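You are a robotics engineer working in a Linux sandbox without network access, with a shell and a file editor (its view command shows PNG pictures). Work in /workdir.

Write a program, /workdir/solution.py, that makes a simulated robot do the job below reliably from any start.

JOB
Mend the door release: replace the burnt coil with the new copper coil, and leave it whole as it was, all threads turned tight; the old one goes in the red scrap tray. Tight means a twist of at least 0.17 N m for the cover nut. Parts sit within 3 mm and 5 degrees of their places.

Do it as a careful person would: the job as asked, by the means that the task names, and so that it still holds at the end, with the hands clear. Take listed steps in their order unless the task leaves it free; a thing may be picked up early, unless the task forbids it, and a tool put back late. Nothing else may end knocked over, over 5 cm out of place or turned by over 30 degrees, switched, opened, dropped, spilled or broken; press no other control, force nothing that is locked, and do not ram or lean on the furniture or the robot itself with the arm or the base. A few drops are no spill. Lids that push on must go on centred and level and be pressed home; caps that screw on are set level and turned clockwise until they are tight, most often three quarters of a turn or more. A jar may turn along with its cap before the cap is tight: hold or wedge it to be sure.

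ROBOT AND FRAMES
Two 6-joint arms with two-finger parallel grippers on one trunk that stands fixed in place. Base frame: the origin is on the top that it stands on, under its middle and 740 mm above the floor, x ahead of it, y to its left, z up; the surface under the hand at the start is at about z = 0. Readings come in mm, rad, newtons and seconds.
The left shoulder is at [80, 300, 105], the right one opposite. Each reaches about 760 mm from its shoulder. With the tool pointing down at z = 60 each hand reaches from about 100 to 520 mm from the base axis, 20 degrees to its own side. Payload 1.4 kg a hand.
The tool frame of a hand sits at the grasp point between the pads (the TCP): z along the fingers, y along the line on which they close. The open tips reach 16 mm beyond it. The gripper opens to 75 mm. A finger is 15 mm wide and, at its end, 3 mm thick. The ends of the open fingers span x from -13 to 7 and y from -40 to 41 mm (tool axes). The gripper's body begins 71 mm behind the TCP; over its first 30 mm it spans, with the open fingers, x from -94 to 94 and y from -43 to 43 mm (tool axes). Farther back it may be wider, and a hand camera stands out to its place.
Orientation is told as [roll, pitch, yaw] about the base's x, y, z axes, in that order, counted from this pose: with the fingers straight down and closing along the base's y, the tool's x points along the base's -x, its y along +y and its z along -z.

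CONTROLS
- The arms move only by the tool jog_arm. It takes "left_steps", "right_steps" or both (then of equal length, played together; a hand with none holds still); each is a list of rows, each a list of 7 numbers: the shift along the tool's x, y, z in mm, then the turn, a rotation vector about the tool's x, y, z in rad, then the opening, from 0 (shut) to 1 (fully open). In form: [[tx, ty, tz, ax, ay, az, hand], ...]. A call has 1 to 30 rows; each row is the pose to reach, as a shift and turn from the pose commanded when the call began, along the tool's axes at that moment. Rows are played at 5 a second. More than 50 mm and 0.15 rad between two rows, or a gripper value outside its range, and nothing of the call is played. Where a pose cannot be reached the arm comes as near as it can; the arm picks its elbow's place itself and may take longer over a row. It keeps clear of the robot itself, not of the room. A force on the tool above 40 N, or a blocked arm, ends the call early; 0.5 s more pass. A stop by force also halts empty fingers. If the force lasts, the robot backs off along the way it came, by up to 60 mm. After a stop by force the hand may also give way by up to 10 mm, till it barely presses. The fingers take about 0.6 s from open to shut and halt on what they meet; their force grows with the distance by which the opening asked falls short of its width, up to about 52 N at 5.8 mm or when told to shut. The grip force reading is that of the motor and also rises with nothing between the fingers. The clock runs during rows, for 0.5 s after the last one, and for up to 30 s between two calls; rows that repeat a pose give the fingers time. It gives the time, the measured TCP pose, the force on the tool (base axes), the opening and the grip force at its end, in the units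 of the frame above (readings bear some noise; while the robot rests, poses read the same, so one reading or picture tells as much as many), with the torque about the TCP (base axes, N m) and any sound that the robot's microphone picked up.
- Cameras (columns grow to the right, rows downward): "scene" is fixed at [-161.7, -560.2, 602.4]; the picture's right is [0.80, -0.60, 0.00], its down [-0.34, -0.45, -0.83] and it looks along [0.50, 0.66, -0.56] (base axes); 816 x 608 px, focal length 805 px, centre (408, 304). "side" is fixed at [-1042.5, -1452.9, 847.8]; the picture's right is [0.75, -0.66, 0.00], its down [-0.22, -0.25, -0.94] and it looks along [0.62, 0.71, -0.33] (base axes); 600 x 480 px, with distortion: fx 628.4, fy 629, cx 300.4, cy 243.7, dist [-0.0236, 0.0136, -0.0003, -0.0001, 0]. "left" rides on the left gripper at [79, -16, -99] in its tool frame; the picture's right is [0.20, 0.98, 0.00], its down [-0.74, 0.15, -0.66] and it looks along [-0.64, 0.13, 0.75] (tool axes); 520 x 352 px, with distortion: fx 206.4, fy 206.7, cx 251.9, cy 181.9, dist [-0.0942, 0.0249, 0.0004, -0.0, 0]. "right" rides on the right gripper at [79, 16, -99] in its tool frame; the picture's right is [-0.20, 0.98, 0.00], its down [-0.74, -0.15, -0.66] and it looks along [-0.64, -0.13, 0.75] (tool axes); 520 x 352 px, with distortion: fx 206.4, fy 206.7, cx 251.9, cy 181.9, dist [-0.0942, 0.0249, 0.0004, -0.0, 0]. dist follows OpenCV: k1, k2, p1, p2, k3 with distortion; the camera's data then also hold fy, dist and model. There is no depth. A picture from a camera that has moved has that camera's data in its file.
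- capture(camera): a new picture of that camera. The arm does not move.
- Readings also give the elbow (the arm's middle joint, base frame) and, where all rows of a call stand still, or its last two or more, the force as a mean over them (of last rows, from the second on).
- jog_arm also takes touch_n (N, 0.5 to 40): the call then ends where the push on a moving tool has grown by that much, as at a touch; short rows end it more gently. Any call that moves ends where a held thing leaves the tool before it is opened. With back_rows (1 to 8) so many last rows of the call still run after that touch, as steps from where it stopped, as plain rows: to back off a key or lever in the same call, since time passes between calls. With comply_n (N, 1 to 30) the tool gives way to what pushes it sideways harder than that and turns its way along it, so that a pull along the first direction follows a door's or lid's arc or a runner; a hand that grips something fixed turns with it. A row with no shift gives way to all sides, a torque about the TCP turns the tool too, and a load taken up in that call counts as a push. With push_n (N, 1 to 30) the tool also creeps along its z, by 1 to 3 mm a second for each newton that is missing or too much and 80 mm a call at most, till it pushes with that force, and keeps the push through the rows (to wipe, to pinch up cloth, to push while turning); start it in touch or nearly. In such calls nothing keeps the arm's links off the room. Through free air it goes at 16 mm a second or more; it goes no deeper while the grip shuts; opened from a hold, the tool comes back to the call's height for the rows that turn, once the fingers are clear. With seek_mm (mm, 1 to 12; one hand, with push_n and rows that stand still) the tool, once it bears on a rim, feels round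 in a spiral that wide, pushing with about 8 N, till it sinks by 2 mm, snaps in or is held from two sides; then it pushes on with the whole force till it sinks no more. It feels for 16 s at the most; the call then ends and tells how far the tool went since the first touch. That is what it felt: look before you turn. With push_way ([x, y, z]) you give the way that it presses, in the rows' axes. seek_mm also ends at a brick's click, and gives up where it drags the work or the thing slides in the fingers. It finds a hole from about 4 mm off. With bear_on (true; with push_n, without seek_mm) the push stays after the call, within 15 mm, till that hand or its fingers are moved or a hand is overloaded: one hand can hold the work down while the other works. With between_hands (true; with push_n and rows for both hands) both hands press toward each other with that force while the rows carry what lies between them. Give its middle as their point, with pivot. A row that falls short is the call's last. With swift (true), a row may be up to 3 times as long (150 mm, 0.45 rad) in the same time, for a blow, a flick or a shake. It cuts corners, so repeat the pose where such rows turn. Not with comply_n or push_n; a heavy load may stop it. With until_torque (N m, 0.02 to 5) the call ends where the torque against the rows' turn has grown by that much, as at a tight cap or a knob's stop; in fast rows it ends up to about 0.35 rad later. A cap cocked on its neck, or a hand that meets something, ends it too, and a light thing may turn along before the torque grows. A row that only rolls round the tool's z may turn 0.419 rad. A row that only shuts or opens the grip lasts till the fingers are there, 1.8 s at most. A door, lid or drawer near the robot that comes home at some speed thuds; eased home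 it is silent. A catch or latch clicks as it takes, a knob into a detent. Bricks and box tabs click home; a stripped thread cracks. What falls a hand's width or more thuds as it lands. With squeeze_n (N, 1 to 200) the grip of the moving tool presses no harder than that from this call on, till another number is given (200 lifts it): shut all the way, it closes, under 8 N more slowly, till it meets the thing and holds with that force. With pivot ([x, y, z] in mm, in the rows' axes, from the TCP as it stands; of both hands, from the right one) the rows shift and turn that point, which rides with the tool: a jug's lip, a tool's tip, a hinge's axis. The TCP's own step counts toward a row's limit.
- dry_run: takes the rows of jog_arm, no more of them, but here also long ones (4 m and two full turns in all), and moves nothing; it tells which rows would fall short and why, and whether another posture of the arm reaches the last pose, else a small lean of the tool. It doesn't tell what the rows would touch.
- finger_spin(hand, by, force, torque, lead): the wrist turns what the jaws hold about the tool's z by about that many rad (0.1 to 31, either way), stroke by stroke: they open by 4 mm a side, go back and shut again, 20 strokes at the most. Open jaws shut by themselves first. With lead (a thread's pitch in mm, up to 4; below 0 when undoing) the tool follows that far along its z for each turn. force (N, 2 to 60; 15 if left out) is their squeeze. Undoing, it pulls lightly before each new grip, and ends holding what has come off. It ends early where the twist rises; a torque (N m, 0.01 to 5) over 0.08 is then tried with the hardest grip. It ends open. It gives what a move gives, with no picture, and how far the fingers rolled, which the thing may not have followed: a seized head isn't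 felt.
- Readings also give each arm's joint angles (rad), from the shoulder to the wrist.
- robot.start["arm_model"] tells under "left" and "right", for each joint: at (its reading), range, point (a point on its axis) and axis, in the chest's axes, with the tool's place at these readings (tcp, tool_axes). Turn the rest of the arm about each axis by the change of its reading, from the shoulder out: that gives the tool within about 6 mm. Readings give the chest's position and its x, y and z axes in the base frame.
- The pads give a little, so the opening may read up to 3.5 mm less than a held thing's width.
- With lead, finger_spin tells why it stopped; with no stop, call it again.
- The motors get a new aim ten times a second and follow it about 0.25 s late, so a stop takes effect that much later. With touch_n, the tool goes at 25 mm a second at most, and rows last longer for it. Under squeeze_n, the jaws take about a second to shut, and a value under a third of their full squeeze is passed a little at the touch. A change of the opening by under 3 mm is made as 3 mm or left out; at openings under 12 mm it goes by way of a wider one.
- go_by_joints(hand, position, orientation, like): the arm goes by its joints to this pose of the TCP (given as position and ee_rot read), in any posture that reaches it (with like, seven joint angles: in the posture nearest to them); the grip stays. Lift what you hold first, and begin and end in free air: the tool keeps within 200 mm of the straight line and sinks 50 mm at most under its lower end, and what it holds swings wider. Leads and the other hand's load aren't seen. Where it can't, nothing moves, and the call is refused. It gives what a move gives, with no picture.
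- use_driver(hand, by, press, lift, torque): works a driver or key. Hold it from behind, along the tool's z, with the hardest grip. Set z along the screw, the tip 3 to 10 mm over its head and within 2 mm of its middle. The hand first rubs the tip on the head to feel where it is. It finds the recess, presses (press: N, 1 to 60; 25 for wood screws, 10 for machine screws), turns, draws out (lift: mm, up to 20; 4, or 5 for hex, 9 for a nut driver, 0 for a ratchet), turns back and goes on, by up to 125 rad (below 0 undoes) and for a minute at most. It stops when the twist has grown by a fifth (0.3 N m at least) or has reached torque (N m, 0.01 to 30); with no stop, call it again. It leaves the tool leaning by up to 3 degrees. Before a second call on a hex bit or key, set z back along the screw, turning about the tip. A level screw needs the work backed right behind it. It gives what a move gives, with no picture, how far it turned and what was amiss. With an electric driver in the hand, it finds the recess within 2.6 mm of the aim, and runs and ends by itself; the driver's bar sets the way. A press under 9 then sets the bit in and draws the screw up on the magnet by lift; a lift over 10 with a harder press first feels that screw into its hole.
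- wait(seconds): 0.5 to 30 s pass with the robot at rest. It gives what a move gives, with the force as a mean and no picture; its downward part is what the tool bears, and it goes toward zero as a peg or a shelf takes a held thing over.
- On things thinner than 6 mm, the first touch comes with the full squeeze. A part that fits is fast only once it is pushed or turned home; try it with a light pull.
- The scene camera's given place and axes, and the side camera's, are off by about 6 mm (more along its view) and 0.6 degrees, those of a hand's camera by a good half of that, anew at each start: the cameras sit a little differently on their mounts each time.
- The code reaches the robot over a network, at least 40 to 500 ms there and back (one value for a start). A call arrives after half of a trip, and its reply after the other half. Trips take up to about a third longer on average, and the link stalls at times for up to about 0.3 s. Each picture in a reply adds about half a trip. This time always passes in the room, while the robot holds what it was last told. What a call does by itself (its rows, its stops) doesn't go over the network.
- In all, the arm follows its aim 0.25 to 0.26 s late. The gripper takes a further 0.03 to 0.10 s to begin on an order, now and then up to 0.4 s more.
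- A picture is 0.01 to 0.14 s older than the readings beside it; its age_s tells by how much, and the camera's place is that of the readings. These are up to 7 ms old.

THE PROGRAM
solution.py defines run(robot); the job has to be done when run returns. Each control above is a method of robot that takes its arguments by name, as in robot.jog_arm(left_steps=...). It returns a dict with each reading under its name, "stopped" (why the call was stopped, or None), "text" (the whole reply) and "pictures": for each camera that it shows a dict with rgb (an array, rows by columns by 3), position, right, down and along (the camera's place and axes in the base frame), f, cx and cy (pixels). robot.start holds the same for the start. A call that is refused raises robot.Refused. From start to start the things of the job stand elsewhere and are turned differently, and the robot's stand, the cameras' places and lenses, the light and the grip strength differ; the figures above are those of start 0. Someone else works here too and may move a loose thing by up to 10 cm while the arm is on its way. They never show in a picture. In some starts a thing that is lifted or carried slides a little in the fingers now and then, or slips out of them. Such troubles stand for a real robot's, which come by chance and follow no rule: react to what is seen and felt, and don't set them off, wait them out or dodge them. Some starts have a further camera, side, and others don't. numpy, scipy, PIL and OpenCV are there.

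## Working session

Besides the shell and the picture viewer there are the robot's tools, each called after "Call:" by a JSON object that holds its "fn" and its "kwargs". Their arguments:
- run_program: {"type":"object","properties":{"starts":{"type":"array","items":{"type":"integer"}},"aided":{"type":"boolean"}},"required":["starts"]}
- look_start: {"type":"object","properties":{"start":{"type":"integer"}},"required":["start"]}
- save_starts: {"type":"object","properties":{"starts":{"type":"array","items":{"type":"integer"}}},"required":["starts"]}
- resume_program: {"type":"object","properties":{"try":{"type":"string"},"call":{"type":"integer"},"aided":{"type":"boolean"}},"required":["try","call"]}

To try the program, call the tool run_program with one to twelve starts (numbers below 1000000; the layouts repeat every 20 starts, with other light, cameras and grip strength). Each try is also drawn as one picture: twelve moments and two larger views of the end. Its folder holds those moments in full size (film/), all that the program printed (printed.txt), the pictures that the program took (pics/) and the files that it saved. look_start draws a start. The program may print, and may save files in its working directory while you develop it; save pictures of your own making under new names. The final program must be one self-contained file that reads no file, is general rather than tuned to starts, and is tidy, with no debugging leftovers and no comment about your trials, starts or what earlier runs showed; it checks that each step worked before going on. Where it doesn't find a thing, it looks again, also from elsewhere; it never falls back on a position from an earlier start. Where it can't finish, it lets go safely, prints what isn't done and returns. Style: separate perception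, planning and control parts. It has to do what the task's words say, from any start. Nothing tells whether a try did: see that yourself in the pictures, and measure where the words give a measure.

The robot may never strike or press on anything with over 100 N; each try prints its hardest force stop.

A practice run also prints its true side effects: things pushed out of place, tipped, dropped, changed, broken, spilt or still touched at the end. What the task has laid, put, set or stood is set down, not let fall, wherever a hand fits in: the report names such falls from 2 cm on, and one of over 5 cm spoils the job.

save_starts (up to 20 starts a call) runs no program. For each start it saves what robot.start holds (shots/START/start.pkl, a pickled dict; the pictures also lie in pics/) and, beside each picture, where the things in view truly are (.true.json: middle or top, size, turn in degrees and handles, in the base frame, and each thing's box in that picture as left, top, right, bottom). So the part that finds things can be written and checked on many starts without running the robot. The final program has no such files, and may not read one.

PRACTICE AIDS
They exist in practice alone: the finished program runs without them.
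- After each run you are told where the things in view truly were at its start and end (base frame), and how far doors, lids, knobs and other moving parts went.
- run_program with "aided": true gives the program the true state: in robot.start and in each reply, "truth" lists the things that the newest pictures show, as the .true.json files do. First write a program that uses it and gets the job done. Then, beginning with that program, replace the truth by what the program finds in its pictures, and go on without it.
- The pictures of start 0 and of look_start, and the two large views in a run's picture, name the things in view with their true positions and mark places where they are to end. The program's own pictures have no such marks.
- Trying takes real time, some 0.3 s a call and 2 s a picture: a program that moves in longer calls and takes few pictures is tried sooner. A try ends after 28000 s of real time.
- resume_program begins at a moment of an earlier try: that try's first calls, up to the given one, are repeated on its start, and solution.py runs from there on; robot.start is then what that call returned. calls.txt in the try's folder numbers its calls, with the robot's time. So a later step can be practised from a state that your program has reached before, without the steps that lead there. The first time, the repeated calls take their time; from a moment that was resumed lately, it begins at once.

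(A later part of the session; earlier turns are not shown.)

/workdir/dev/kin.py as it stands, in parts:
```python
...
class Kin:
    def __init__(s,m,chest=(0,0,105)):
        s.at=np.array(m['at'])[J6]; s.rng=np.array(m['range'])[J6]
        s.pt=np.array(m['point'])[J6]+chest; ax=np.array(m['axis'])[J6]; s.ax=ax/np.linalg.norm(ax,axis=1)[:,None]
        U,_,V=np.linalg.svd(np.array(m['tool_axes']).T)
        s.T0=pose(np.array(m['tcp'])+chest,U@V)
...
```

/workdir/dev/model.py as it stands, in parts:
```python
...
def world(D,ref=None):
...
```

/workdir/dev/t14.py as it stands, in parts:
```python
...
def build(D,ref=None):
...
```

View /workdir/dev/a.png

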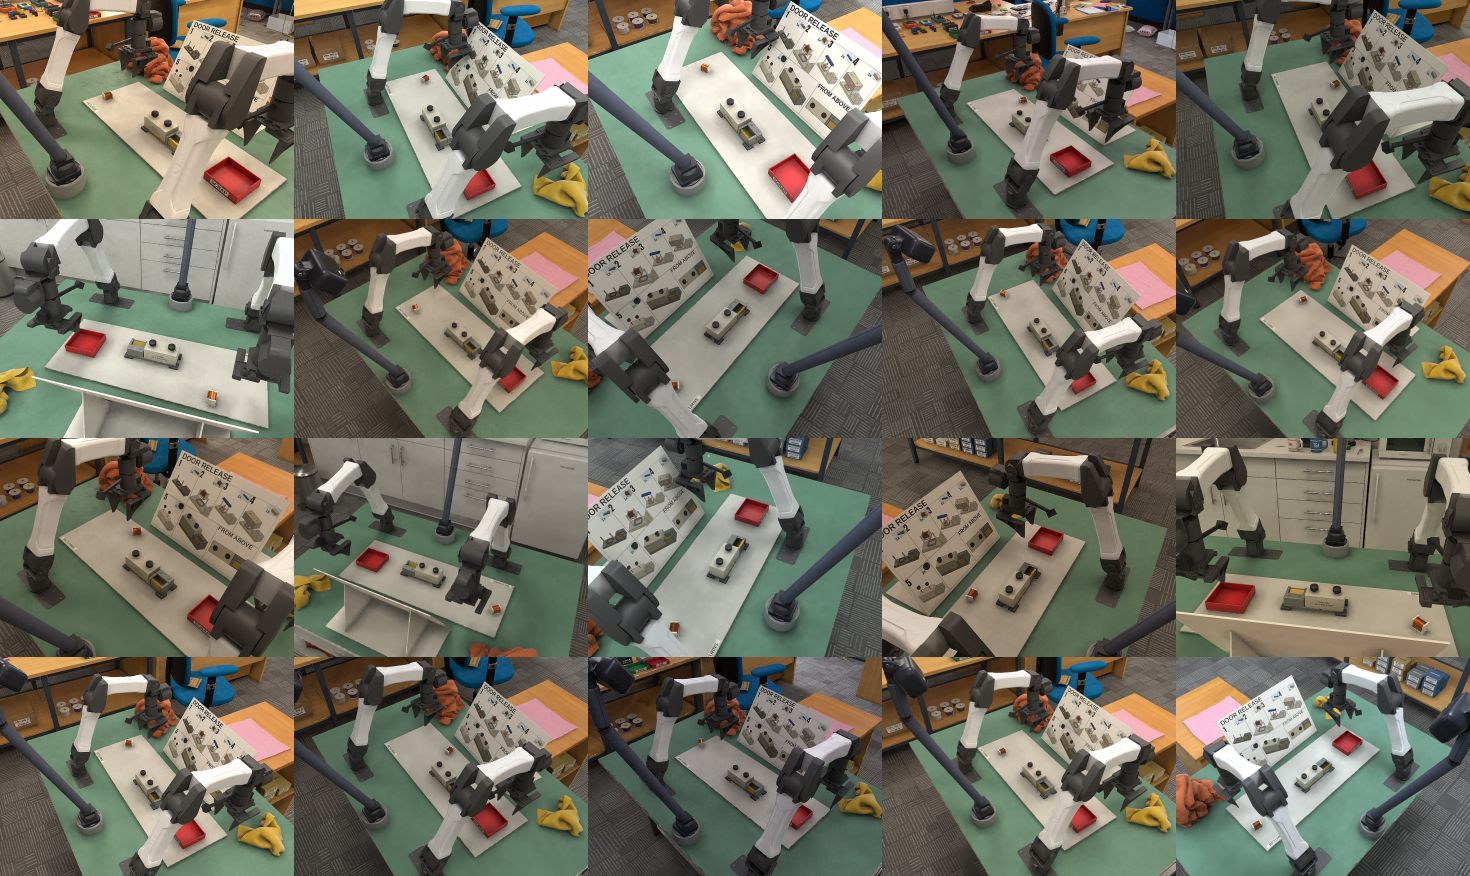

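```bash
mkdir -p /workdir/src; cd /workdir/src
cat > 1_geometry.py <<'E'
"""Mend the door release: take it apart, swap the burnt coil for the new one, put it together.

Lengths are in mm, angles in rad, and poses are 4 x 4 matrices in these frames:
  bench: on the table under the middle of the release's cover, z up, the latch housing at -y;
  part:  at the middle of a part's underside, z up, x along its length;
  hand:  at the grasp point, z up the fingers, x away from the camera, the jaws closing along y.

The arms' readings are degrees off, so each hand is guided by its own camera: the edges of models
of the things are fitted to its pictures, which tells where the hand and the things truly are.
"""
import itertools

import cv2
import numpy as np


class Setback(Exception):
    """A step went wrong in a way that another attempt may mend."""


class Unfinished(Exception):
    """The job cannot go on."""


# ------------------------------------------------------------------------------------------------
# Geometry
# ------------------------------------------------------------------------------------------------

def rotation(vector):
    return cv2.Rodrigues(np.array(vector, float))[0]


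def rotation_vector(axes):
    return cv2.Rodrigues(np.array(axes, float))[0].ravel()


def nearest_rotation(axes):
    u, _, v = np.linalg.svd(axes)
    return u @ v


def pose(position, axes):
    result = np.eye(4)
    result[:3, :3], result[:3, 3] = axes, position
    return result


def level(x=0.0, y=0.0, z=0.0, yaw=0.0):
    return pose([x, y, z], rotation([0, 0, yaw]))


def raised(frame, height):
    return level(z=height) @ frame


def inverse(frame):
    return pose(-frame[:3, :3].T @ frame[:3, 3], frame[:3, :3].T)


def transform(frame, points):
    return np.asarray(points) @ frame[:3, :3].T + frame[:3, 3]


def twist(motion):
    """The pose given by a shift and a rotation vector."""
    return pose(motion[:3], rotation(motion[3:]))


def untwist(frame):
    return np.r_[frame[:3, 3], rotation_vector(frame[:3, :3])]


def adjoint(frame):
    """Carries a small twist from the axes of `frame` to those it is given in."""
    axes = frame[:3, :3]
    return np.block([[axes, np.cross(frame[:3, 3], axes.T).T], [np.zeros((3, 3)), axes]])


def heading(frame):
    return np.arctan2(frame[1, 0] - frame[0, 1], frame[0, 0] + frame[1, 1])


def tilt(frame):
    return np.arccos(np.clip(frame[2, 2], -1, 1))


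def wrap(angle):
    return (angle + np.pi) % (2 * np.pi) - np.pi


def variance(*deviations):
    return np.diag(np.square(np.array(deviations, float)))


def matrix_root(covariance):
    values, vectors = np.linalg.eigh(covariance)
    return vectors * np.sqrt(np.maximum(values, 0))


def grid(xs, ys):
    return np.array(list(itertools.product(xs, ys)), float)


def spaced(low, high, step):
    return np.linspace(low, high, int(np.ceil((high - low) / step)) + 1)


E
cat > 2_things.py <<'E'
# ------------------------------------------------------------------------------------------------
# Models of the things
# ------------------------------------------------------------------------------------------------

GREEN, BOARD, CREAM, WHITE = (70, 115, 85), (200, 195, 180), (205, 196, 172), (215, 208, 195)
SLATE, STEEL, BLACK, BROWN = (62, 62, 70), (140, 140, 132), (52, 50, 50), (62, 42, 30)
GOLD, COPPER, BLUE, RED = (215, 160, 50), (170, 75, 28), (55, 95, 180), (160, 35, 35)

BOARD_TOP, BOARD_X, BOARD_Y = 8.0, (-115.0, 153.8), (-360.0, 339.2)
TRAY_FLOOR = 4.0
STUD_Y, STUD_TOP, PITCH = 32.0, 72.0, 1.0
LENGTHWISE = -np.pi / 2


class Solid:
    """A convex body between a lower and an upper outline, with points along its edges.

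    `trust` weighs its edges in a fit; below zero, it also voids the edges that border on it.
    """

    def __init__(self, lower, upper, z0, z1, colour, frame=None, smooth=False, step=2.5, trust=1.0):
        frame = np.eye(4) if frame is None else frame
        count = len(lower)
        low = np.c_[np.array(lower, float), np.full(count, z0)]
        high = np.c_[np.array(upper, float), np.full(count, z1)]
        sides = np.cross(np.roll(low, -1, 0) - low, high - low)
        sides /= np.linalg.norm(sides, axis=1)[:, None]
        self.normals = np.vstack([sides, [0, 0, 1], [0, 0, -1]]) @ frame[:3, :3].T
        self.offsets = np.r_[(sides * low).sum(1), z1, -z0] + self.normals @ frame[:3, 3]
        low, high = transform(frame, low), transform(frame, high)
        self.corners = np.vstack([low, high])
        self.middle = self.corners.mean(0)
        self.radius = np.linalg.norm(self.corners - self.middle, axis=1).max()
        self.colour, self.trust = np.array(colour, float), trust

        rows = []
        for i in range(count if trust > 0 else 0):
            following = (i + 1) % count
            for a, b, other_face, rounded in ((high[i], high[following], count, False),
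                                              (low[i], low[following], count + 1, False),
                                              (low[i], high[i], (i - 1) % count, smooth)):
                length = np.linalg.norm(b - a)
                n = max(1, round(length / step))
                rows += [np.r_[a + (b - a) * (k + 0.5) / n, (b - a) / n, i, other_face, rounded]
                         for k in range(n)]
        rows = np.reshape(rows, (-1, 9))
        self.points, self.strides = rows[:, :3], rows[:, 3:6]
        self.faces, self.rounded = rows[:, 6:8].astype(int), rows[:, 8] > 0

    def edges_facing(self, eye):
        front = (self.normals @ eye > self.offsets)[self.faces]
        return np.where(self.rounded, front[:, 0] ^ front[:, 1], front[:, 0] | front[:, 1])

    def hit(self, eye, rays):
        """The distance along each ray to the solid, and the face that it meets."""
        slope = rays @ self.normals.T
        reach = (self.offsets - self.normals @ eye) / np.where(slope == 0, 1e-12, slope)
        entering = np.where(slope < 0, reach, -np.inf)
        near, far = entering.max(1), np.where(slope >= 0, reach, np.inf).min(1)
        return np.where((near < far) & (near > 0), near, np.inf), entering.argmax(1)


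def rectangle(xs, ys):
    (x0, x1), (y0, y1) = sorted(xs), sorted(ys)
    return [[x0, y0], [x1, y0], [x1, y1], [x0, y1]]


def box(xs, ys, zs, colour, **options):
    return Solid(rectangle(xs, ys), rectangle(xs, ys), *zs, colour, **options)


def cylinder(x, y, radius, zs, colour, sides=24, **options):
    angles = np.arange(sides) * 2 * np.pi / sides
    radius *= 2 / (1 + np.cos(np.pi / sides))
    outline = np.c_[x + radius * np.cos(angles), y + radius * np.sin(angles)]
    return Solid(outline, outline, *zs, colour, smooth=True, **options)


def bench_solids():
    """The mat, the board, the jig and the release's body in it."""
    solids = [box((-175, 180), (-420, 400), (-5, 0), GREEN, trust=0),
              box(BOARD_X, BOARD_Y, (0, BOARD_TOP), BOARD, step=6, trust=0.7),
              box((-26.9, 26.9), (-115, 55.3), (8, 20), STEEL, trust=0.6),
              box((-26.8, 5.8), (-115.3, -107), (20, 47.4), STEEL, trust=0.6),
              box((-26.8, 5.8), (-63.8, -56.3), (20, 47.4), STEEL, trust=0.6),
              box((5.8, 26.9), (-115.3, -56.2), (20, 47), STEEL, trust=0.6),
              box((-25, 5.8), (-107, -63.8), (20, 44), GOLD, trust=-1)]
    for s in (-1, 1):
        solids += [box((27.3 * s, 35.6 * s), (-123.9, -94.1), (8, 15), SLATE),
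                   box((27.3 * s, 35.6 * s), (33.8, 63.8), (8, 15), SLATE),
                   box((11.2 * s, 27.3 * s), (-123.9, -115.5), (8, 15), SLATE),
                   box((11.2 * s, 27.3 * s), (55.5, 63.8), (8, 15), SLATE),
                   box((13.6 * s, 16.55 * s), (-21.55, 21.55), (20, 27), BLACK),
                   box((-13.6, 13.6), (18.6 * s, 21.55 * s), (20, 27), BLACK),
                   box((-6, 6), (7 * s, 13 * s), (20, 20.1), GOLD, step=1.5),
                   cylinder(0, STUD_Y * s, 3, (20, STUD_TOP), STEEL, sides=10, trust=-1)]
    return solids


def holes(radius, top):
    return [cylinder(s * STUD_Y, 0, radius, (top - 1, top + 0.02), (25, 25, 30), sides=16)
            for s in (-1, 1)]


def coil_solids(winding, flange):
    along_x = pose([0, 0, 14], rotation([0, np.pi / 2, 0]))
    return [cylinder(0, 0, 12.3, (-15, 15), winding, frame=along_x),
            box((-15, 15), (-13, 13), (0, 2), flange, trust=0.5),
            box((15, 18), (-13, 13), (0, 28), flange),
            box((-18, -15), (-13, 13), (0, 28), flange)]


def tray_solids():
    solids = [box((-50, 50), (-45, 45), (0, TRAY_FLOOR), RED, trust=0)]
    for s in (-1, 1):
        solids += [box((-55, 55), (45 * s, 50 * s), (0, 28), RED, step=4),
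                   box((50 * s, 55 * s), (-45, 45), (0, 28), RED, step=4)]
    return solids


# Sections of a finger from its tip up: height, extent along x, inner and outer face along y.
FINGER = np.array([[-16.0, -4.8, 5.4, 0.25, 2.32],
                   [-11.1, -6.3, 9.6, -0.05, 3.03],
                   [5.5, -5.5, 24.2, 0.38, 5.37],
                   [45.0, -7.2, 58.8, 2.71, 19.28]])


def gripper_solids(opening, swell=0.0, trust=1.0):
    solids = [box((-40, 94), (-90, 90), (66, 110), BLACK, trust=-1)]
    for s in (-1, 1):
        sections = [rectangle((x0 - swell, x1 + swell),
                              (s * (opening / 2 + inner - swell), s * (opening / 2 + outer + swell)))
                    for _, x0, x1, inner, outer in FINGER]
        for i, share in enumerate((1, 1, 0.5)):
            solids.append(Solid(sections[i], sections[i + 1], FINGER[i, 0] - swell,
                                FINGER[i + 1, 0], BLACK, step=1.5, trust=trust * share))
        solids.append(box((-10, 80), (s * (opening / 2 - 1), s * (opening / 2 + 30)), (40, 75),
                          BLACK, trust=-1))
    return solids


class Part:
    """A loose thing: its shape, how to handle it, and where it is believed to be.

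    `grip` is the height of the grasp point, `width` what the jaws read on it, and `catch` how far
    above its seat it stands when it misses the studs or the pocket. `pose` is in the bench frame,
    or in the hand frame while `holder` has it.
    """

    def __init__(self, name, solids, width=0.0, grip=0.0, squeeze=28, seat=None, catch=0.0,
                 turns=(0.0,), is_round=False):
        self.name, self.solids, self.colour = name, solids, solids[0].colour
        self.width, self.grip, self.squeeze = width, grip, squeeze
        self.seat, self.catch, self.turns, self.is_round = seat, catch, turns, is_round
        self.size = np.vstack([solid.corners for solid in solids]).max(0)
        self.radius = self.size[0] if is_round else np.hypot(*self.size[:2])
        self.pose, self.cov, self.drift = None, None, None
        self.place, self.holder = 'unknown', None

    def believe(self, place, frame, cov, drift, holder=None):
        """Sets where it is, how well that is known, and how much that loosens between looks."""
        self.place, self.pose, self.cov, self.drift, self.holder = place, frame, cov, drift, holder

    def lay(self, frame, place='loose', doubt=1.5):
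        turn = 0.0 if self.is_round else 1 / self.radius
        self.believe(place, level(*frame[:3, 3], heading(frame)),
                     variance(1, 1, 0, 0, 0, turn) * doubt ** 2, variance(1, 1, 0, 0, 0, turn) * 0.1)

    def mount(self, height=0.0):
        rise = 0.5 if self.is_round else 0.0
        self.believe('mounted', raised(self.seat, height), variance(0.4, 0.4, rise, 0, 0, 0.004),
                     variance(0.03, 0.03, rise, 0, 0, 0))


class World:
    """All the things of the job."""

    def __init__(self):
        def seat(height, y=0.0):
            return level(0, y, height, LENGTHWISE)

        def nut(y):
            solids = [cylinder(0, 0, 11.9, (5.8, 15), BLACK), cylinder(0, 0, 7.8, (0, 5.8), BLACK)]
            return Part('cover nut', solids, 22.5, 19.5, 200, seat(62, y), 10, is_round=True)

        def coil(name, winding, flange):
            return Part(name, coil_solids(winding, flange), 25.8, 28, seat=seat(20), catch=7.5,
                        turns=(0.0, np.pi))

        self.bench = bench_solids()
        self.nuts = [nut(STUD_Y), nut(-STUD_Y)]
        self.cover = Part('cover', [box((-54, 54), (-27, 27), (0, 42), CREAM)] + holes(3.8, 42),
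                          54, 32, seat=seat(20), catch=14)
        self.bar = Part('retainer bar', [box((-41.2, 41.2), (-7.8, 7.8), (0, 9.1), BLUE)]
                        + holes(3.55, 9.1), 15.2, 18.5, seat=seat(48), catch=24)
        self.burnt = coil('burnt coil', (40, 36, 34), BROWN)
        self.coil = coil('new coil', COPPER, WHITE)
        self.tray = Part('scrap tray', tray_solids())
        self.parts = self.nuts + [self.cover, self.bar, self.burnt, self.coil, self.tray]
        for part in self.nuts + [self.cover, self.bar, self.burnt]:
            part.mount()

    def standing(self, *besides):
        """The parts whose place on the bench is known."""
        return [part for part in self.parts
                if part.place not in ('unknown', 'held') and part not in besides]


E
cat > 3_perception.py <<'E'
# ------------------------------------------------------------------------------------------------
# Perception
# ------------------------------------------------------------------------------------------------

GOOD_FIT = 0.45
SLIDE = variance(6, 0.3, 6, 0.01, 0.15, 0.01)
SAMPLES = np.random.default_rng(0).standard_normal((900, 6))


class Picture:
    """A hand camera's picture with its lens model."""

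    def __init__(self, shot):
        self.rgb = np.asarray(shot['rgb'], np.float32)
        self.size = np.array(self.rgb.shape[1::-1])
        self.focal = np.array([shot['f'], shot.get('fy', shot['f'])])
        self.centre = np.array([shot['cx'], shot['cy']]) - 0.5
        self.distortion = np.array(shot.get('dist', np.zeros(5)), float)
        self._gradients = {}

    def pixels(self, points):
        flat = points[..., :2] / np.maximum(points[..., 2:], 1e-3)
        x, y = flat[..., :1], flat[..., 1:]
        r2 = np.minimum(x * x + y * y, 9)
        k1, k2, p1, p2, k3 = self.distortion
        skew = np.concatenate([2 * p1 * x * y + p2 * (r2 + 2 * x * x),
                               2 * p2 * x * y + p1 * (r2 + 2 * y * y)], -1)
        return (flat * (1 + r2 * (k1 + r2 * (k2 + r2 * k3))) + skew) * self.focal + self.centre

    def shows(self, points):
        pixels = self.pixels(points)
        return (points[..., 2] > 15) & ((pixels > 3) & (pixels < self.size - 4)).all(-1)

    def flow(self, frame, points):
        """How the pixels of points move with a small twist of their frame (n x 2 x 6)."""
        seen = transform(frame, points)
        pixels = self.pixels(seen)
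        shift = np.stack([self.pixels(seen + 0.05 * axis) - pixels for axis in frame[:3, :3].T], -1)
        return np.concatenate([shift, np.cross(points[:, None], shift)], -1) / 0.05

    def colours(self, pixels):
        pixels = pixels.astype(np.float32)
        return cv2.remap(self.rgb, pixels[..., 0], pixels[..., 1], cv2.INTER_LINEAR,
                         borderMode=cv2.BORDER_REPLICATE)

    def gradients(self, pixels, blur):
        """The relative gradients of the three colours along both picture axes."""
        if blur not in self._gradients:
            soft = cv2.GaussianBlur(self.rgb, (0, 0), blur)
            both = np.dstack([cv2.Sobel(soft, cv2.CV_32F, 1, 0), cv2.Sobel(soft, cv2.CV_32F, 0, 1)])
            both *= 2.5 * blur / 8 / (soft.mean(2, keepdims=True) + 10)
            both[[0, -1]], both[:, [0, -1]] = 0, 0
            self._gradients[blur] = both
        index = np.clip(np.rint(pixels), 0, self.size - 1).astype(int)
        return self._gradients[blur][index[..., 1], index[..., 0]]


class Layer:
    """Solids as a picture should show them, at `pose` in the camera's frame.

    `cov` is how far they may be off by themselves; if they ride with the camera, its own error
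    does not move them.
    """

    def __init__(self, solids, expected, cov=None, rides=False):
        self.solids, self.expected, self.pose, self.rides = solids, expected, expected, rides
        self.cov = np.zeros((6, 6)) if cov is None else cov
        self.offset, self.fitted_cov = np.zeros(6), self.cov
        self.edges, self.found, self.sought = None, 0.0, 0.0

    def shift(self, camera):
        base = self.expected if self.rides else twist(camera) @ self.expected
        self.pose = base @ twist(self.offset)

    @property
    def quality(self):
        """The share of its edges that were found in the picture."""
        return self.found / (self.sought + 3)


def cast(layers, rays, up):
    """Depth, shaded colour, trust and a label of the first face on each ray."""
    count = len(rays)
    depth, colour = np.full(count, np.inf), np.zeros((count, 3))
    trust, label = np.full(count, -1.0), np.zeros((count, 3))
    for layer in layers:
        axes = layer.pose[:3, :3]
        eye, local = -axes.T @ layer.pose[:3, 3], rays @ axes
        for solid in layer.solids:
            toward = solid.middle - eye
            along = local @ toward
            near = np.flatnonzero((toward @ toward - along ** 2 < solid.radius ** 2)
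                                  & (along > -solid.radius))
            if len(near):
                distance, face = solid.hit(eye, local[near])
                first = distance < depth[near]
                near, normals = near[first], solid.normals[face[first]] @ axes.T
                depth[near], trust[near], label[near] = distance[first], solid.trust, normals
                colour[near] = solid.colour * (0.68 + 0.32 * np.clip(normals @ up, -0.5, 1))[:, None]
    return depth, colour, trust, label


class Edges:
    """The points on a layer's edges that should be visible, and the contrast expected there.

    Between two pale faces, the light decides which is the brighter, so either way counts.
    """

    def __init__(self, picture, layer, layers, up):
        frame = layer.pose
        eye = inverse(frame)[:3, 3]
        facing = [(solid, solid.edges_facing(eye)) for solid in layer.solids]
        points = np.vstack([solid.points[chosen] for solid, chosen in facing])
        strides = np.vstack([solid.strides[chosen] for solid, chosen in facing]) @ frame[:3, :3].T
        trust = np.concatenate([np.full(chosen.sum(), solid.trust) for solid, chosen in facing])
        inside = picture.shows(transform(frame, points))
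        points, strides, trust = points[inside], strides[inside], trust[inside]

        seen = transform(frame, points)
        pixels, distance = picture.pixels(seen), np.linalg.norm(seen, axis=1)
        rays = seen / distance[:, None]
        aside = np.cross(rays, strides)
        aside /= np.linalg.norm(aside, axis=1)[:, None] + 1e-9
        along = (picture.pixels(seen + 0.1 * strides) - pixels) * 10
        length = np.linalg.norm(along, axis=1) + 1e-9
        along /= length[:, None]

        probe = aside * 1.3 / picture.focal[0]
        hits = cast(layers, np.vstack([rays, rays + probe, rays - probe]), up)
        depth, colour, borders, label = (np.split(values, 3) for values in hits)
        step = (colour[1] - colour[2]) / ((colour[1] + colour[2]).mean(1, keepdims=True) / 2 + 10)
        contrast = np.linalg.norm(step, axis=1) / np.sqrt(3)
        parted = ((np.abs(label[1] - label[2]).sum(1) > 0.8)
                  | (np.abs(1 / depth[1] - 1 / depth[2]) * distance ** 2 > 6))
        pale = parted & (np.minimum(colour[1].min(1), colour[2].min(1)) > 105) & (trust == 1)
        step[pale], contrast[pale] = 1, 0.2
        keep = ((depth[0] > distance - 0.7) & (borders[1] >= 0) & (borders[2] >= 0)
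                & (contrast > 0.18))

        self.points, self.pixels, self.along = points[keep], pixels[keep], along[keep]
        self.across = np.c_[-self.along[:, 1], self.along[:, 0]]
        self.mix = step[keep] / np.abs(step[keep]).sum(1, keepdims=True)
        self.contrast, self.pale = contrast[keep], pale[keep]
        self.weight = (np.minimum(1, length / 3) * trust * np.clip(contrast / 0.6, 0.4, 1))[keep]

    def __len__(self):
        return len(self.points)

    def score(self, picture, pixels, blur, chosen=slice(None)):
        """How much edge the picture holds at each of several placements of the points."""
        gradients = picture.gradients(pixels, blur)
        mix = self.mix[chosen, None]
        across, along = (np.einsum('hnk,nk->hn', gradients,
                                   (way[chosen, :, None] * mix).reshape(-1, 6).astype(np.float32))
                         for way in (self.across, self.along))
        strength = np.where(self.pale[chosen], np.abs(across), across) - np.abs(along)
        return np.clip(strength / (0.6 * self.contrast[chosen]), 0, 1) @ self.weight[chosen]

    def match(self, picture, reach):
        """The three best edges in the picture across each point: their offsets and strengths."""
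        steps = np.arange(-reach - 1.5, reach + 1.51, 0.5)
        line = self.pixels[:, None] + steps[:, None] * self.across[:, None]
        profile = sum(picture.colours(line + k * self.along[:, None]) for k in (-1, 0, 1)) / 3
        signal, light = (profile * self.mix[:, None]).sum(2), profile.mean(2)
        slope = signal[:, 3:] - signal[:, :-3]
        slope[self.pale] = np.abs(slope[self.pale])
        strength = slope / ((light[:, 3:] + light[:, :-3]) / 2 + 10) / self.contrast[:, None]
        is_peak = (slope[:, 1:-1] >= slope[:, :-2]) & (slope[:, 1:-1] > slope[:, 2:])
        peaks = np.where(is_peak, strength[:, 1:-1], 0)
        best, rows = np.argsort(-peaks, 1)[:, :3], np.arange(len(self))[:, None]
        before, at, after = (slope[rows, best + k] for k in range(3))
        fine = np.clip(0.5 * (before - after) / np.minimum(before - 2 * at + after, -1e-6), -.5, .5)
        offsets = steps[best + 1] + 0.75 + 0.5 * fine
        return offsets, np.clip((peaks[rows, best] - 0.08) / 0.22, 0, 1)


def best_guess(picture, groups, cov):
    """Samples twists from `cov`, coarse to fine, for the one that lays edges best on the picture.

    Each group is a set of edges with the flow of their pixels under the twist.
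    """
    root, total = matrix_root(cov), sum(len(edges) for edges, _ in groups)
    if not total:
        return np.zeros(6)
    thin = slice(None, None, 1 + total // 260)
    groups = [(edges, flow[thin] @ root) for edges, flow in groups if len(edges)]
    spread = np.sqrt(np.median(np.concatenate([(flow ** 2).sum((1, 2)) for _, flow in groups])))
    best, scatter = np.zeros(6), np.eye(6) * 1.2
    for blur in [blur for blur in (4.0, 2.5, 1.5) if blur < spread]:
        trials = np.vstack([best, best + SAMPLES @ scatter.T])
        score = sum(edges.score(picture, edges.pixels[thin] + np.einsum('nik,hk->hni', flow, trials),
                                blur, thin) for edges, flow in groups)
        order = np.argsort(0.4 * (trials ** 2).sum(1) - score * thin.step)
        best = trials[order[0]]
        scatter = matrix_root(np.cov(trials[order[:25]].T) * 0.6)
    return root @ best


def align(picture, layers, up, camera_cov=None, screens=()):
    """Fits the camera's error and each layer's own to the picture's edges, all together.

    Returns the twist of the scene in the camera's frame and its covariance. `screens` are further
    layers that only hide things or stand behind them.
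    """
    camera_cov = np.zeros((6, 6)) if camera_cov is None else camera_cov
    roots = [matrix_root(camera_cov)] + [matrix_root(layer.cov) for layer in layers]
    state = np.zeros((len(roots), 6))

    def place():
        for layer, root, own in zip(layers, roots[1:], state[1:]):
            layer.offset = root @ own
            layer.shift(roots[0] @ state[0])

    def trace():
        place()
        for layer in layers:
            layer.edges = Edges(picture, layer, layers + list(screens), up)

    def guess(index, groups):
        cov = roots[index] @ roots[index].T
        state[index] = np.linalg.lstsq(roots[index], best_guess(picture, groups, cov), 1e-7)[0]

    if camera_cov.any():
        trace()
        guess(0, [(layer.edges, picture.flow(np.eye(4), transform(layer.pose, layer.edges.points)))
                  for layer in layers if not layer.rides])
    trace()
    for index, layer in enumerate(layers, 1):
        guess(index, [(layer.edges, picture.flow(layer.pose, layer.edges.points))])

    for reach in (4.0, 2.0):
        trace()
        matches = [layer.edges.match(picture, reach) if len(layer.edges) else None
                   for layer in layers]
        for scale in np.geomspace(0.7 * reach, 0.2 * reach + 0.3, 4):
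            normal, pull = np.eye(state.size), -state.ravel()
            for index, (layer, match) in enumerate(zip(layers, matches), 1):
                layer.found = layer.sought = 0.0
                if match is None:
                    continue
                edges, (offsets, strengths) = layer.edges, match
                moved = picture.pixels(transform(layer.pose, edges.points)) - edges.pixels
                misses = offsets - (moved * edges.across).sum(1)[:, None]
                belief = strengths / (1 + (misses / scale) ** 2) ** 2
                pick = np.arange(len(edges)), belief.argmax(1)
                miss, weight = misses[pick], belief[pick] * edges.weight / max(scale, 0.8) ** 2
                own = np.einsum('ni,nik->nk', edges.across, picture.flow(layer.pose, edges.points))
                shared = own @ adjoint(inverse(layer.pose)) * (not layer.rides)
                slopes = np.hstack([shared @ roots[0], own @ roots[index]])
                columns = np.r_[:6, 6 * index:6 * index + 6]
                normal[np.ix_(columns, columns)] += slopes.T @ (slopes * weight[:, None])
                pull[columns] += slopes.T @ (weight * miss)
                layer.found = (strengths[pick] * (np.abs(miss) < 1)) @ edges.weight
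                layer.sought = edges.weight.sum()
            state += np.linalg.solve(normal, pull).reshape(-1, 6)
            place()

    fitted = np.linalg.inv(normal)
    covs = [root @ fitted[6 * i:6 * i + 6, 6 * i:6 * i + 6] @ root.T for i, root in enumerate(roots)]
    for layer, cov in zip(layers, covs[1:]):
        layer.fitted_cov = cov
    return roots[0] @ state[0], covs[0]


def colour_mask(picture, colour):
    """Where the picture has about this colour, judged against its pale surfaces."""
    soft = cv2.GaussianBlur(picture.rgb, (0, 0), 1.0) + 8
    light = soft.mean(2)
    pale = (soft.max(2) < 1.45 * soft.min(2)) & (light > np.percentile(light, 60))
    white = np.median(soft[pale], 0) if pale.any() else np.array(BOARD, float)
    wanted = np.log((colour + 8) / np.add(BOARD, 8))
    error = np.log(soft / white) - wanted
    dimmer = error.mean(2)
    hue = np.linalg.norm(error - dimmer[..., None], axis=2)
    return (np.abs(dimmer + 0.2) < 0.7) & (hue < 0.22 + 0.35 * np.linalg.norm(wanted - wanted.mean()))


def sweep(picture, solids, colour, ground, places, yaws, screens, count=4):
    """The best poses, by their edges, for solids that stand near one of `places` (x, y, z).

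    `ground` is the frame of the places in the camera's; only those near the colour are tried.
    """
    mask, up = colour_mask(picture, colour), ground[:3, 2]
    shifts = np.c_[grid(*[np.arange(-21, 22, 3.0)] * 2), np.zeros(225)]
    height = max(solid.corners[:, 2].max() for solid in solids)
    results = []
    for place in places:
        tops = transform(ground, place + shifts + [0, 0, 0.8 * height])
        pixels = np.rint(picture.pixels(tops[picture.shows(tops)])).astype(int)
        if mask[pixels[:, 1], pixels[:, 0]].sum() < 4:
            continue
        for yaw in yaws:
            layer = Layer(solids, ground @ level(*place, yaw))
            edges = Edges(picture, layer, [layer] + screens, up)
            if edges.weight.sum() < 5:
                continue
            thin = slice(None, None, 1 + len(edges) // 120)
            points = transform(layer.pose, edges.points[thin]) + (shifts @ ground[:3, :3].T)[:, None]
            score = edges.score(picture, picture.pixels(points), 1.5, thin)
            score /= edges.weight[thin].sum() + 3
            results.append((score.max(), place + shifts[score.argmax()], yaw))
    results.sort(key=lambda result: -result[0])
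    return [level(*position, yaw) for _, position, yaw in results[:count]]


class Eye:
    """A hand's camera, and a Kalman filter on where that hand truly is.

    Its state is the steady error of each joint's reading, the play that changes as the joints
    move, and the error of the bench's pose in the robot's frame.
    """

    OFFSET = variance(0.012, 0.015, 0.02, 0.04, 0.04, 0.04)
    PLAY = variance(0.004, 0.004, 0.004, 0.005, 0.005, 0.005)
    BENCH = variance(15, 15, 2, 0.002, 0.002, 0.06)
    FIT = variance(0.15, 0.15, 0.15, 0.001, 0.001, 0.001)

    def __init__(self, chain, mount, q):
        self.chain, self.mount, self.last_q = chain, mount, q
        self.bench, self.offset, self.play = np.eye(4), np.zeros(6), np.zeros(6)
        self.cov = np.kron(np.diag([1, 0, 0]), self.OFFSET) + np.kron(np.diag([0, 1, 0]), self.PLAY)
        self.cov[12:, 12:] = self.BENCH

    def hand(self, q):
        """The hand's true pose on the bench at these joint readings."""
        return inverse(self.bench) @ self.chain.forward(q + self.offset + self.play)[0]

    def calibrate(self, picture, opening):
        """Finds the camera's place on the hand from the outline of the open fingers."""
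        hand = inverse(self.mount)
        fingers = Layer(gripper_solids(opening), hand, rides=False)
        backdrop = [box((-900, 900), (-900, 900), (-61, -60), (255, 255, 255), trust=0),
                    box((199, 200), (-900, 900), (-900, 900), (255, 255, 255), trust=0)]
        align(picture, [fingers], hand[:3, 2], variance(3, 3, 3, 0.003, 0.003, 0.003),
              [Layer(backdrop, hand)])
        if fingers.quality > GOOD_FIT:
            self.mount = inverse(fingers.pose)
        return fingers.quality > GOOD_FIT

    def find_bench(self, picture, q, opening, world):
        """Finds the release with no earlier knowledge of where it stands."""
        self.bench = np.eye(4)
        ground = inverse(self.hand(q) @ self.mount)
        table = Layer([box((-900, 900), (-900, 900), (0, BOARD_TOP), BOARD, trust=0)], ground)
        release = world.bench[2:] + [solid for part in world.standing() if part.place == 'mounted'
                                     for solid in moved_solids(part.solids, part.pose)]
        places = np.c_[grid(np.arange(160, 470, 42), np.arange(-252, 260, 42)), np.zeros(104)]
        trials = []
        for bench in sweep(picture, release, np.array(BLACK), ground, places,
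                           np.radians(np.arange(-16, 17, 4)), [table, self._gripper(opening)], 5):
            self.bench = bench
            layers = self._fit(picture, q, opening, world, 1.0)[0]
            trials.append((self._support(layers), bench))
        if not trials:
            return False
        self.bench = max(trials, key=lambda trial: trial[0])[1]
        return all(self.observe(picture, q, opening, world) for _ in range(2))

    def observe(self, picture, q, opening, world):
        """Updates the hand and the parts in view. Returns the layer of each part, or None."""
        kept = 0.8 * np.exp(-np.abs(q - self.last_q) / 0.3)
        decay = np.r_[np.ones(6), kept, np.ones(6)]
        self.play, self.cov = self.play * kept, self.cov * np.outer(decay, decay)
        self.cov[6:12, 6:12] += self.PLAY * (1 - kept ** 2)
        self.cov[:6, :6] += np.diag(4e-6 * np.abs(q - self.last_q) + 1e-8)
        self.last_q = q
        for doubt in (1.0, 3.0):
            layers, camera, cov = self._fit(picture, q, opening, world, doubt)
            if self._support(layers) > GOOD_FIT:
                break
        else:
            return None
        self.cov[6:12, 6:12] += self.PLAY * (doubt ** 2 - 1)
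        self._absorb(q, layers['bench'].pose, cov + self.FIT)
        for part in world.parts:
            if part in layers and part.place == 'held':
                layers[part] = self._recheck_held(picture, part, layers, opening)
            if part in layers and layers[part].quality > GOOD_FIT:
                part.pose = part.pose @ twist(layers[part].offset)
                part.cov = layers[part].fitted_cov
        return layers

    def measure(self, picture, q, opening, world, part, frame, cov):
        """Fits one standing part near `frame`. Returns its pose and the fit's quality."""
        ground = inverse(self.hand(q) @ self.mount)
        layer = Layer(part.solids, ground @ frame, cov)
        align(picture, [layer], ground[:3, 2], screens=self._screens(ground, opening, world, part))
        return frame @ twist(layer.offset), layer.quality

    def search(self, picture, q, opening, world, part, places):
        """Looks for a loose part near the given places (x, y, z). Returns its pose, or None."""
        ground = inverse(self.hand(q) @ self.mount)
        yaws = [0.0] if part.is_round else spaced(0, np.pi, 6 / part.radius)[1:]
        loose = variance(2, 2, 0, 0, 0, 0 if part.is_round else 3 / part.radius)
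        fits = [self.measure(picture, q, opening, world, part, frame, loose)
                for frame in sweep(picture, part.solids, part.colour, ground, places, yaws,
                                   self._screens(ground, opening, world, part))]
        frame, quality = max(fits, key=lambda fit: fit[1], default=(None, 0.0))
        return frame if quality > GOOD_FIT + 0.1 else None

    def _gripper(self, opening):
        return Layer(gripper_solids(opening, swell=1.2, trust=-1), inverse(self.mount), rides=True)

    def _screens(self, ground, opening, world, part):
        return ([Layer(world.bench, ground), self._gripper(opening)]
                + [Layer(other.solids, ground @ other.pose) for other in world.standing(part)])

    def _fit(self, picture, q, opening, world, doubt):
        ground = inverse(self.hand(q) @ self.mount)
        layers = {'bench': Layer(world.bench, ground)}
        for part in world.standing():
            layers[part] = Layer(part.solids, ground @ part.pose, part.cov + part.drift)
        for part in world.parts:
            if part.holder is self:
                layers[part] = Layer(part.solids, inverse(self.mount) @ part.pose,
                                     part.cov + part.drift, rides=True)
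        cov = self.cov.copy()
        cov[6:12, 6:12] += self.PLAY * (doubt ** 2 - 1)
        effect = self._effect(q)
        return (layers, *align(picture, list(layers.values()), ground[:3, 2],
                               effect @ cov @ effect.T, [self._gripper(opening)]))

    @staticmethod
    def _support(layers):
        """The share of the standing things' edges that were found."""
        fixed = [layer for layer in layers.values() if not layer.rides]
        return sum(layer.found for layer in fixed) / (sum(layer.sought for layer in fixed) + 10)

    def _recheck_held(self, picture, part, layers, opening):
        """Fits a held part again as if it had slid, and keeps that fit if it is clearly better."""
        steady = layers[part]
        slid = Layer(part.solids, steady.expected, SLIDE, rides=True)
        screens = [layer for layer in layers.values() if layer is not steady]
        align(picture, [slid], layers['bench'].pose[:3, 2],
              screens=screens + [self._gripper(opening)])
        return slid if slid.quality > steady.quality + 0.12 else steady

    def _effect(self, q):
        """How the state's errors twist the scene in the camera's frame."""
        hand, jacobian = self.chain.forward(q + self.offset + self.play)
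        local = np.kron(np.eye(2), hand[:3, :3].T) @ jacobian
        joints = -adjoint(inverse(self.mount)) @ local
        return np.hstack([joints, joints, adjoint(inverse(hand @ self.mount) @ self.bench)])

    def _absorb(self, q, ground, cov):
        """Moves the state so that the bench lies at `ground` in the camera's frame."""
        effect = self._effect(q)
        expected = effect @ self.cov @ effect.T
        gain = self.cov @ effect.T @ np.linalg.inv(expected)
        for _ in range(3):
            change = gain @ untwist(ground @ self.hand(q) @ self.mount)
            self.offset, self.play = self.offset + change[:6], self.play + change[6:12]
            self.bench = self.bench @ twist(change[12:])
        self.cov = self.cov - gain @ (expected - cov) @ gain.T


E
```

```text
(no output)
```

```bash
cd /workdir; grep -rhoE "\] (force|torque|twist|[a-zA-Z ]{3,60}) \[.{0,260}" runs/0*/printed.txt | grep -v "^\] None" | sort | uniq -c | sort -rn | head -5 | cut -c1-400; python - <<'E'
import pickle,glob,sys
sys.path.insert(0,'dev')
seen=set()
for f in sorted(glob.glob('runs/0[01]*_start4/log.pkl')+glob.glob('runs/020*/log.pkl')):
    for e in pickle.load(open(f,'rb')):
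        if e[0]=='go' and e[5]['stopped']:
            k=e[5]['stopped'][:25]
            if k not in seen: seen.add(k); print(f,repr(e[5]['stopped']),[l for l in e[5]['text'].split('\n') if not l.startswith(('left_','right_','chest'))])
E
```

```text
      1 ] lag [ 10. -27.  17. -24.  -6. -32.] F [ 6.6 -4.9  1.7] M [0.07, -0.02, 0.09] w 41.0 0.0
      1 ] lag [ -5.  19. -22.  27.   7.  36.] F [-7.5  5.3 -0.4] M [-0.09, -0.11, -0.13] w 22.0 25.4
      1 ] lag [ -5.  19. -20.  27.   7.  37.] F [-5.   4.9 -0.2] M [-0.1, 0.09, -0.09] w 22.0 25.5
      1 ] lag [ -4.  26. -25.  30.   8.  37.] F [-4.5  4.6  0.1] M [-0.14, 0.09, -0.14] w 22.0 25.5
      1 ] lag [ -4.  19. -19.  29. -10.  38.] F [-5.2  4.8  0.1] M [0.06, -0.07, -0.11] w 22.4 25.5
runs/008_start4/log.pkl 'stopped in row 5 (left hand): the force on the tool passed its limit at 43 N (the readings are from after the stop); the commanded pose is now the measured one' ['time_s: 395.9', "left joints allow a turn about the tool's z of: [2.094, -2.269]", 'stops so far: 1, the hardest at 43 N', 'stopped in row 5 (left hand): the force on the tool passed its limit at 43 N (the readings are from after the stop); the commanded pose is now the measured one']
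runs/020_start4/log.pkl 'stopped in row 19 (left hand): the torque grew by the amount asked; the commanded pose is now the measured one' ['time_s: 2135.2', "left joints allow a turn about the tool's z of: [3.142, -1.047]", 'stopped in row 19 (left hand): the torque grew by the amount asked; the commanded pose is now the measured one']
runs/020_start4/log.pkl 'stopped in row 6 (left hand): the torque grew by the amount asked; the commanded pose is now the measured one' ['time_s: 2147.7', "left joints allow a turn about the tool's z of: [3.665, -0.524]", 'stopped in row 6 (left hand): the torque grew by the amount asked; the commanded pose is now the measured one']
runs/020_start4/log.pkl 'stopped in row 7 (left hand): the torque grew by the amount asked; the commanded pose is now the measured one' ['time_s: 2159.2', "left joints allow a turn about the tool's z of: [3.665, -0.524]", 'stopped in row 7 (left hand): the torque grew by the amount asked; the commanded pose is now the measured one']
runs/020_start4/log.pkl 'stopped in row 10 (left hand): the torque grew by the amount asked; the commanded pose is now the measured one' ['time_s: 2172.4', "left joints allow a turn about the tool's z of: [3.491, -0.698]", 'stopped in row 10 (left hand): the torque grew by the amount asked; the commanded pose is now the measured one']
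```

```bash
cd /workdir/src
python - <<'E'
import re
s=open('2_things.py').read()
s=s.replace('''    def edges_facing(self, eye):''','''    def moved(self, frame):
        other = copy.copy(self)
        other.normals, other.strides = self.normals @ frame[:3, :3].T, self.strides @ frame[:3, :3].T
        other.offsets = self.offsets + other.normals @ frame[:3, 3]
        other.points, other.corners, other.middle = (
            transform(frame, points) for points in (self.points, self.corners, self.middle))
        return other

    def edges_facing(self, eye):''')
s=s.replace("catch=0.0,\n                 turns=(0.0,), is_round=False):","catch=0.0,\n                 hover=None, turns=(0.0,), is_round=False):")
s=s.replace("        self.size = np.vstack(","        self.hover = catch + 3.5 if hover is None else hover\n        self.size = np.vstack(")
s=s.replace("seat=seat(20), catch=14)","seat=seat(20), catch=14, hover=31)")
s=s.replace("seat(62, y), 10, is_round=True)","seat(62, y), 10,\n                        turns=(0.0, np.pi / 2, np.pi), is_round=True)")
open('2_things.py','w').write(s)
s=open('1_geometry.py').read(); s=s.replace("import itertools\n","import copy\nimport itertools\n"); open('1_geometry.py','w').write(s)
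s=open('3_perception.py').read()
s=s.replace('''[solid for part in world.standing() if part.place == 'mounted'
                                     for solid in moved_solids(part.solids, part.pose)]''','''[solid.moved(part.pose) for part in world.standing()
                                     if part.place == 'mounted' for solid in part.solids]''')
s=s.replace("if part.holder is self:","if part.place == 'held':")
s=s.replace('''        """The share of the standing things' edges that were found."""
        fixed = [layer for layer in layers.values() if not layer.rides]
''','''        """The share of edges found on the standing things, but for loose ones that have gone."""
        fixed = [layer for part, layer in layers.items() if part == 'bench'
                 or part.place == 'mounted' or (not layer.rides and layer.quality > GOOD_FIT)]
''')
open('3_perception.py','w').write(s)
E
cat > 4_planning.py <<'E'
# ------------------------------------------------------------------------------------------------
# Planning
# ------------------------------------------------------------------------------------------------

JAW_ROOM = 21.0
MOST_STRAIN = 5.0
LEAFLET_FOOT, LEAFLET_SLOPE = BOARD_X[1] + 10, 2.0
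ROBOT_FEET = ((0, 0, 50), (60, 300, 45), (60, -300, 45))


class Chain:
    """The kinematics of one arm, from the robot's frame to the hand frame."""

    MARGIN = 0.03

    def __init__(self, model, chest):
        self.joints = [i for i, (low, high) in enumerate(model['range']) if high > low]
        self.home, limits, points, axes = (np.array(model[key], float)[self.joints]
                                           for key in ('at', 'range', 'point', 'axis'))
        self.low, self.high = limits[:, 0] + self.MARGIN, limits[:, 1] - self.MARGIN
        self.points, self.axes = points + chest, axes / np.linalg.norm(axes, axis=1)[:, None]
        self.end = pose(np.add(model['tcp'], chest),
                        nearest_rotation(np.transpose(model['tool_axes']) * TOOL_SIGNS))

    def forward(self, q):
        """The hand's pose and its Jacobian."""
        turned, shifted, axes, points = np.eye(3), np.zeros(3), [], []
        for axis, point, angle in zip(self.axes, self.points, q - self.home):
            axes.append(turned @ axis)
            points.append(turned @ point + shifted)
            turned = turned @ rotation(axis * angle)
            shifted = points[-1] - turned @ point
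        hand = pose(shifted, turned) @ self.end
        return hand, np.vstack([np.cross(axes, hand[:3, 3] - points).T, np.transpose(axes)])

    def azimuth(self, position):
        return np.arctan2(position[1] - self.points[0, 1], position[0] - self.points[0, 0])

    def solve(self, goal, q=None, offset=0.0, slack=0.0):
        """Joint readings for a pose. At a joint's end the hand keeps its position and leans."""
        if q is None:
            q, azimuth = self.home.copy(), self.azimuth(goal[:3, 3])
            q[0], q[5] = self.axes[0, 2] * azimuth, self.axes[5, 2] * wrap(heading(goal) - azimuth)
        low, high, scale = self.low - slack, self.high + slack, np.repeat([1.0, 10.0], 3)
        q = np.clip(q, low, high)
        for _ in range(30):
            hand, jacobian = self.forward(q + offset)
            error = scale * np.r_[goal[:3, 3] - hand[:3, 3],
                                  rotation_vector(goal[:3, :3] @ hand[:3, :3].T)]
            free = np.ones(6, bool)
            while True:
                step = np.linalg.lstsq(jacobian * scale[:, None] * free, error, 1e-9)[0]
                blocked = free & (((q >= high) & (step > 0)) | ((q <= low) & (step < 0)))
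                if not blocked.any():
                    break
                free &= ~blocked
            size = np.abs(step).max()
            q = np.clip(q + step * min(1, 0.3 / (size + 1e-12)), low, high)
            if size < 1e-4:
                break
        return q


def envelope(opening, held=None):
    """Points on the underside of a hand and of the part that it holds, in the hand frame."""
    points = [np.c_[grid(spaced(-110, 94, 25), spaced(-50, 50, 25)), np.full(50, 71.0)]]
    for height in spaced(0, 80, 8):
        xs, outer = spaced(-7, 6 + height, 9), opening / 2 + 3 + 0.3 * height
        section = grid(xs, (-outer, -opening / 2, opening / 2, outer))
        points.append(np.c_[section, np.full(len(section), height - 16)])
    if held is not None:
        points.append(transform(held.pose, underside(held)))
    return np.vstack(points)


def underside(part):
    points = grid(*(spaced(-half, half, 9) for half in part.size[:2]))
    return np.c_[points, np.zeros(len(points))]


class Terrain:
    """The heights of all that a hand has to keep above."""

    def __init__(self, world, arm, *besides):
        shapes = [(np.eye(4), world.bench)] + [(part.pose, part.solids)
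                                               for part in world.standing(*besides)]
        self.blocks = [(inverse(frame), np.array([solid.corners.min(0) for solid in solids]),
                        np.array([solid.corners.max(0) for solid in solids]))
                       for frame, solids in shapes]
        feet = np.array(ROBOT_FEET, float)
        self.blocks.append((arm.eye.bench, feet - feet[:, 2:], np.c_[feet[:, :2] + feet[:, 2:],
                                                                     np.full(len(feet), 130)]))

    def intrusion(self, points, aside, above):
        """How far the points have to rise to keep these gaps to everything."""
        worst = ((points[:, 0] + aside - LEAFLET_FOOT) * LEAFLET_SLOPE - points[:, 2]).max()
        for frame, low, high in self.blocks:
            local = transform(frame, points)[:, None]
            over = ((local[..., :2] > low[:, :2] - aside) & (local[..., :2] < high[:, :2] + aside))
            depth = np.where(over.all(2), high[:, 2] + above - local[..., 2], -np.inf)
            worst = max(worst, depth.max())
        return worst


def between(arm, start, goal, step):
    """Hand poses on a straight line, turning the way round that the wrist can."""
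    ends = []
    for frame in (start, goal):
        yaw = heading(frame)
        lean = rotation_vector(rotation([0, 0, -yaw]) @ frame[:3, :3])
        ends.append(np.r_[frame[:3, 3], lean, wrap(yaw - arm.azimuth(frame))])
    change = ends[1] - ends[0]
    count = int(max(np.linalg.norm(change[:3]) / step, np.linalg.norm(change[3:]) / 0.1,
                    abs(wrap(heading(goal) - heading(start))) / 0.1)) + 1
    frames = []
    for values in np.linspace(*ends, count + 1):
        yaw = arm.azimuth(level(*values[:3])) + values[6]
        frames.append(pose(values[:3], rotation([0, 0, yaw]) @ rotation(values[3:6])))
    return frames


def plan_route(world, arm, goal, opening):
    """Poses that lift the hand clear and take it, no higher than needed, to above `goal`."""
    terrain, points = Terrain(world, arm), envelope(opening, arm.held)
    frames = between(arm, arm.pose, goal, 22)
    heights = np.array([frame[2, 3] for frame in frames])
    needed = heights + [max(0, terrain.intrusion(transform(frame, points), 13, 14)) for frame in frames]
    apart = np.abs(np.subtract.outer(*[np.arange(len(frames))] * 2))
    floor = (needed - 12 * np.maximum(apart - 1, 0)).max(1)
    floor[[0, -1]] = np.maximum(needed[[0, -1]], floor[[0, -1]] - 12)
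    frames = [raised(frame, height) for frame, height in zip(frames, floor - heights)]
    return between(arm, arm.pose, frames[0], 10)[1:] + [frames[0]] + frames[1:]


def strain(arm, frame):
    """How awkward a pose is for an arm: about the degrees and mm by which it falls short."""
    q = arm.solve(frame)
    error = untwist(inverse(frame) @ arm.eye.hand(q))
    room = np.minimum(q - arm.chain.low, arm.chain.high - q)
    return (np.linalg.norm(error[:3]) + np.degrees(np.linalg.norm(error[3:]))
            + 0.5 * max(0, 1 - room[3] / 0.15) + 4 * max(0, 1 - room[5] / 0.1) + 0.1 * abs(q[5]))


def grips(part):
    """The hand poses in which a part can be taken, in its own frame."""
    return [level(z=part.grip, yaw=yaw)
            for yaw in np.arange(0, 2 * np.pi - 0.01, np.pi / (6 if part.is_round else 1))]


def jaw_opening(part):
    return min(part.width + JAW_ROOM, 75.0)


def grip_strain(world, arm, part, frame, grip):
    """The strain of holding a part that stands at `frame`, more if the fingers lack room."""
    hand = frame @ grip
    cost = strain(arm, hand)
    if part.seat is not None and np.linalg.norm(frame[:3, 3] - part.seat[:3, 3]) < 8:
        return cost + 0.3 * strain(arm, raised(hand, part.hover + 10))
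    terrain, points = Terrain(world, arm, part), transform(hand, envelope(jaw_opening(part)))
    return cost + sum(penalty for aside, penalty in ((10, 1), (5, 2), (0, 10))
                      if terrain.intrusion(points, aside, 1.5) > 0)


def plan_pick(world, arms, part, targets=()):
    """The best (strain, arm, grip) for taking a part on to one of `targets`, if any are given."""
    options = []
    for arm in arms:
        for grip in grips(part):
            cost = grip_strain(world, arm, part, part.pose, grip) + 0.4 * arm.resting
            kept = level(z=part.grip) if part.is_round else grip
            cost += min((grip_strain(world, arm, part, target, kept) for target in targets), default=0)
            options.append((cost, arm, grip))
    return min(options, key=lambda option: option[0])


def plan_parking(world, arm, part, takers=()):
    """A free place on the board near the hand for the held part, which `takers` can reach too."""
    here, grip = arm.pose @ part.pose, inverse(part.pose)
    keep_out = [(np.eye(4), (0, -30), (36, 94), 22)]
    keep_out += [(other.pose, (0, 0), other.size[:2], 48 if other is world.coil else 22)
                 for other in world.standing(part) if other.place != 'mounted']
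    spots = grid(spaced(*BOARD_X, 12), spaced(*BOARD_Y, 12))
    options = []
    for spot in spots[np.argsort(np.linalg.norm(spots - here[:2, 3], axis=1))]:
        detour = np.linalg.norm(spot - here[:2, 3]) / 120
        if options and detour > min(option[0] for option in options):
            break
        for turn in (0, -0.8, 0.8):
            frame = level(*spot, BOARD_TOP, heading(here) + turn)
            points = transform(frame, underside(part))
            on_board = (points[:, :2] > np.add((BOARD_X[0], BOARD_Y[0]), 8)) \
                & (points[:, :2] < np.add((BOARD_X[1], BOARD_Y[1]), -8))
            if not on_board.all() or any(
                    (np.abs(transform(inverse(at), points)[:, :2] - middle) < np.add(half, gap))
                    .all(1).any() for at, middle, half, gap in keep_out):
                continue
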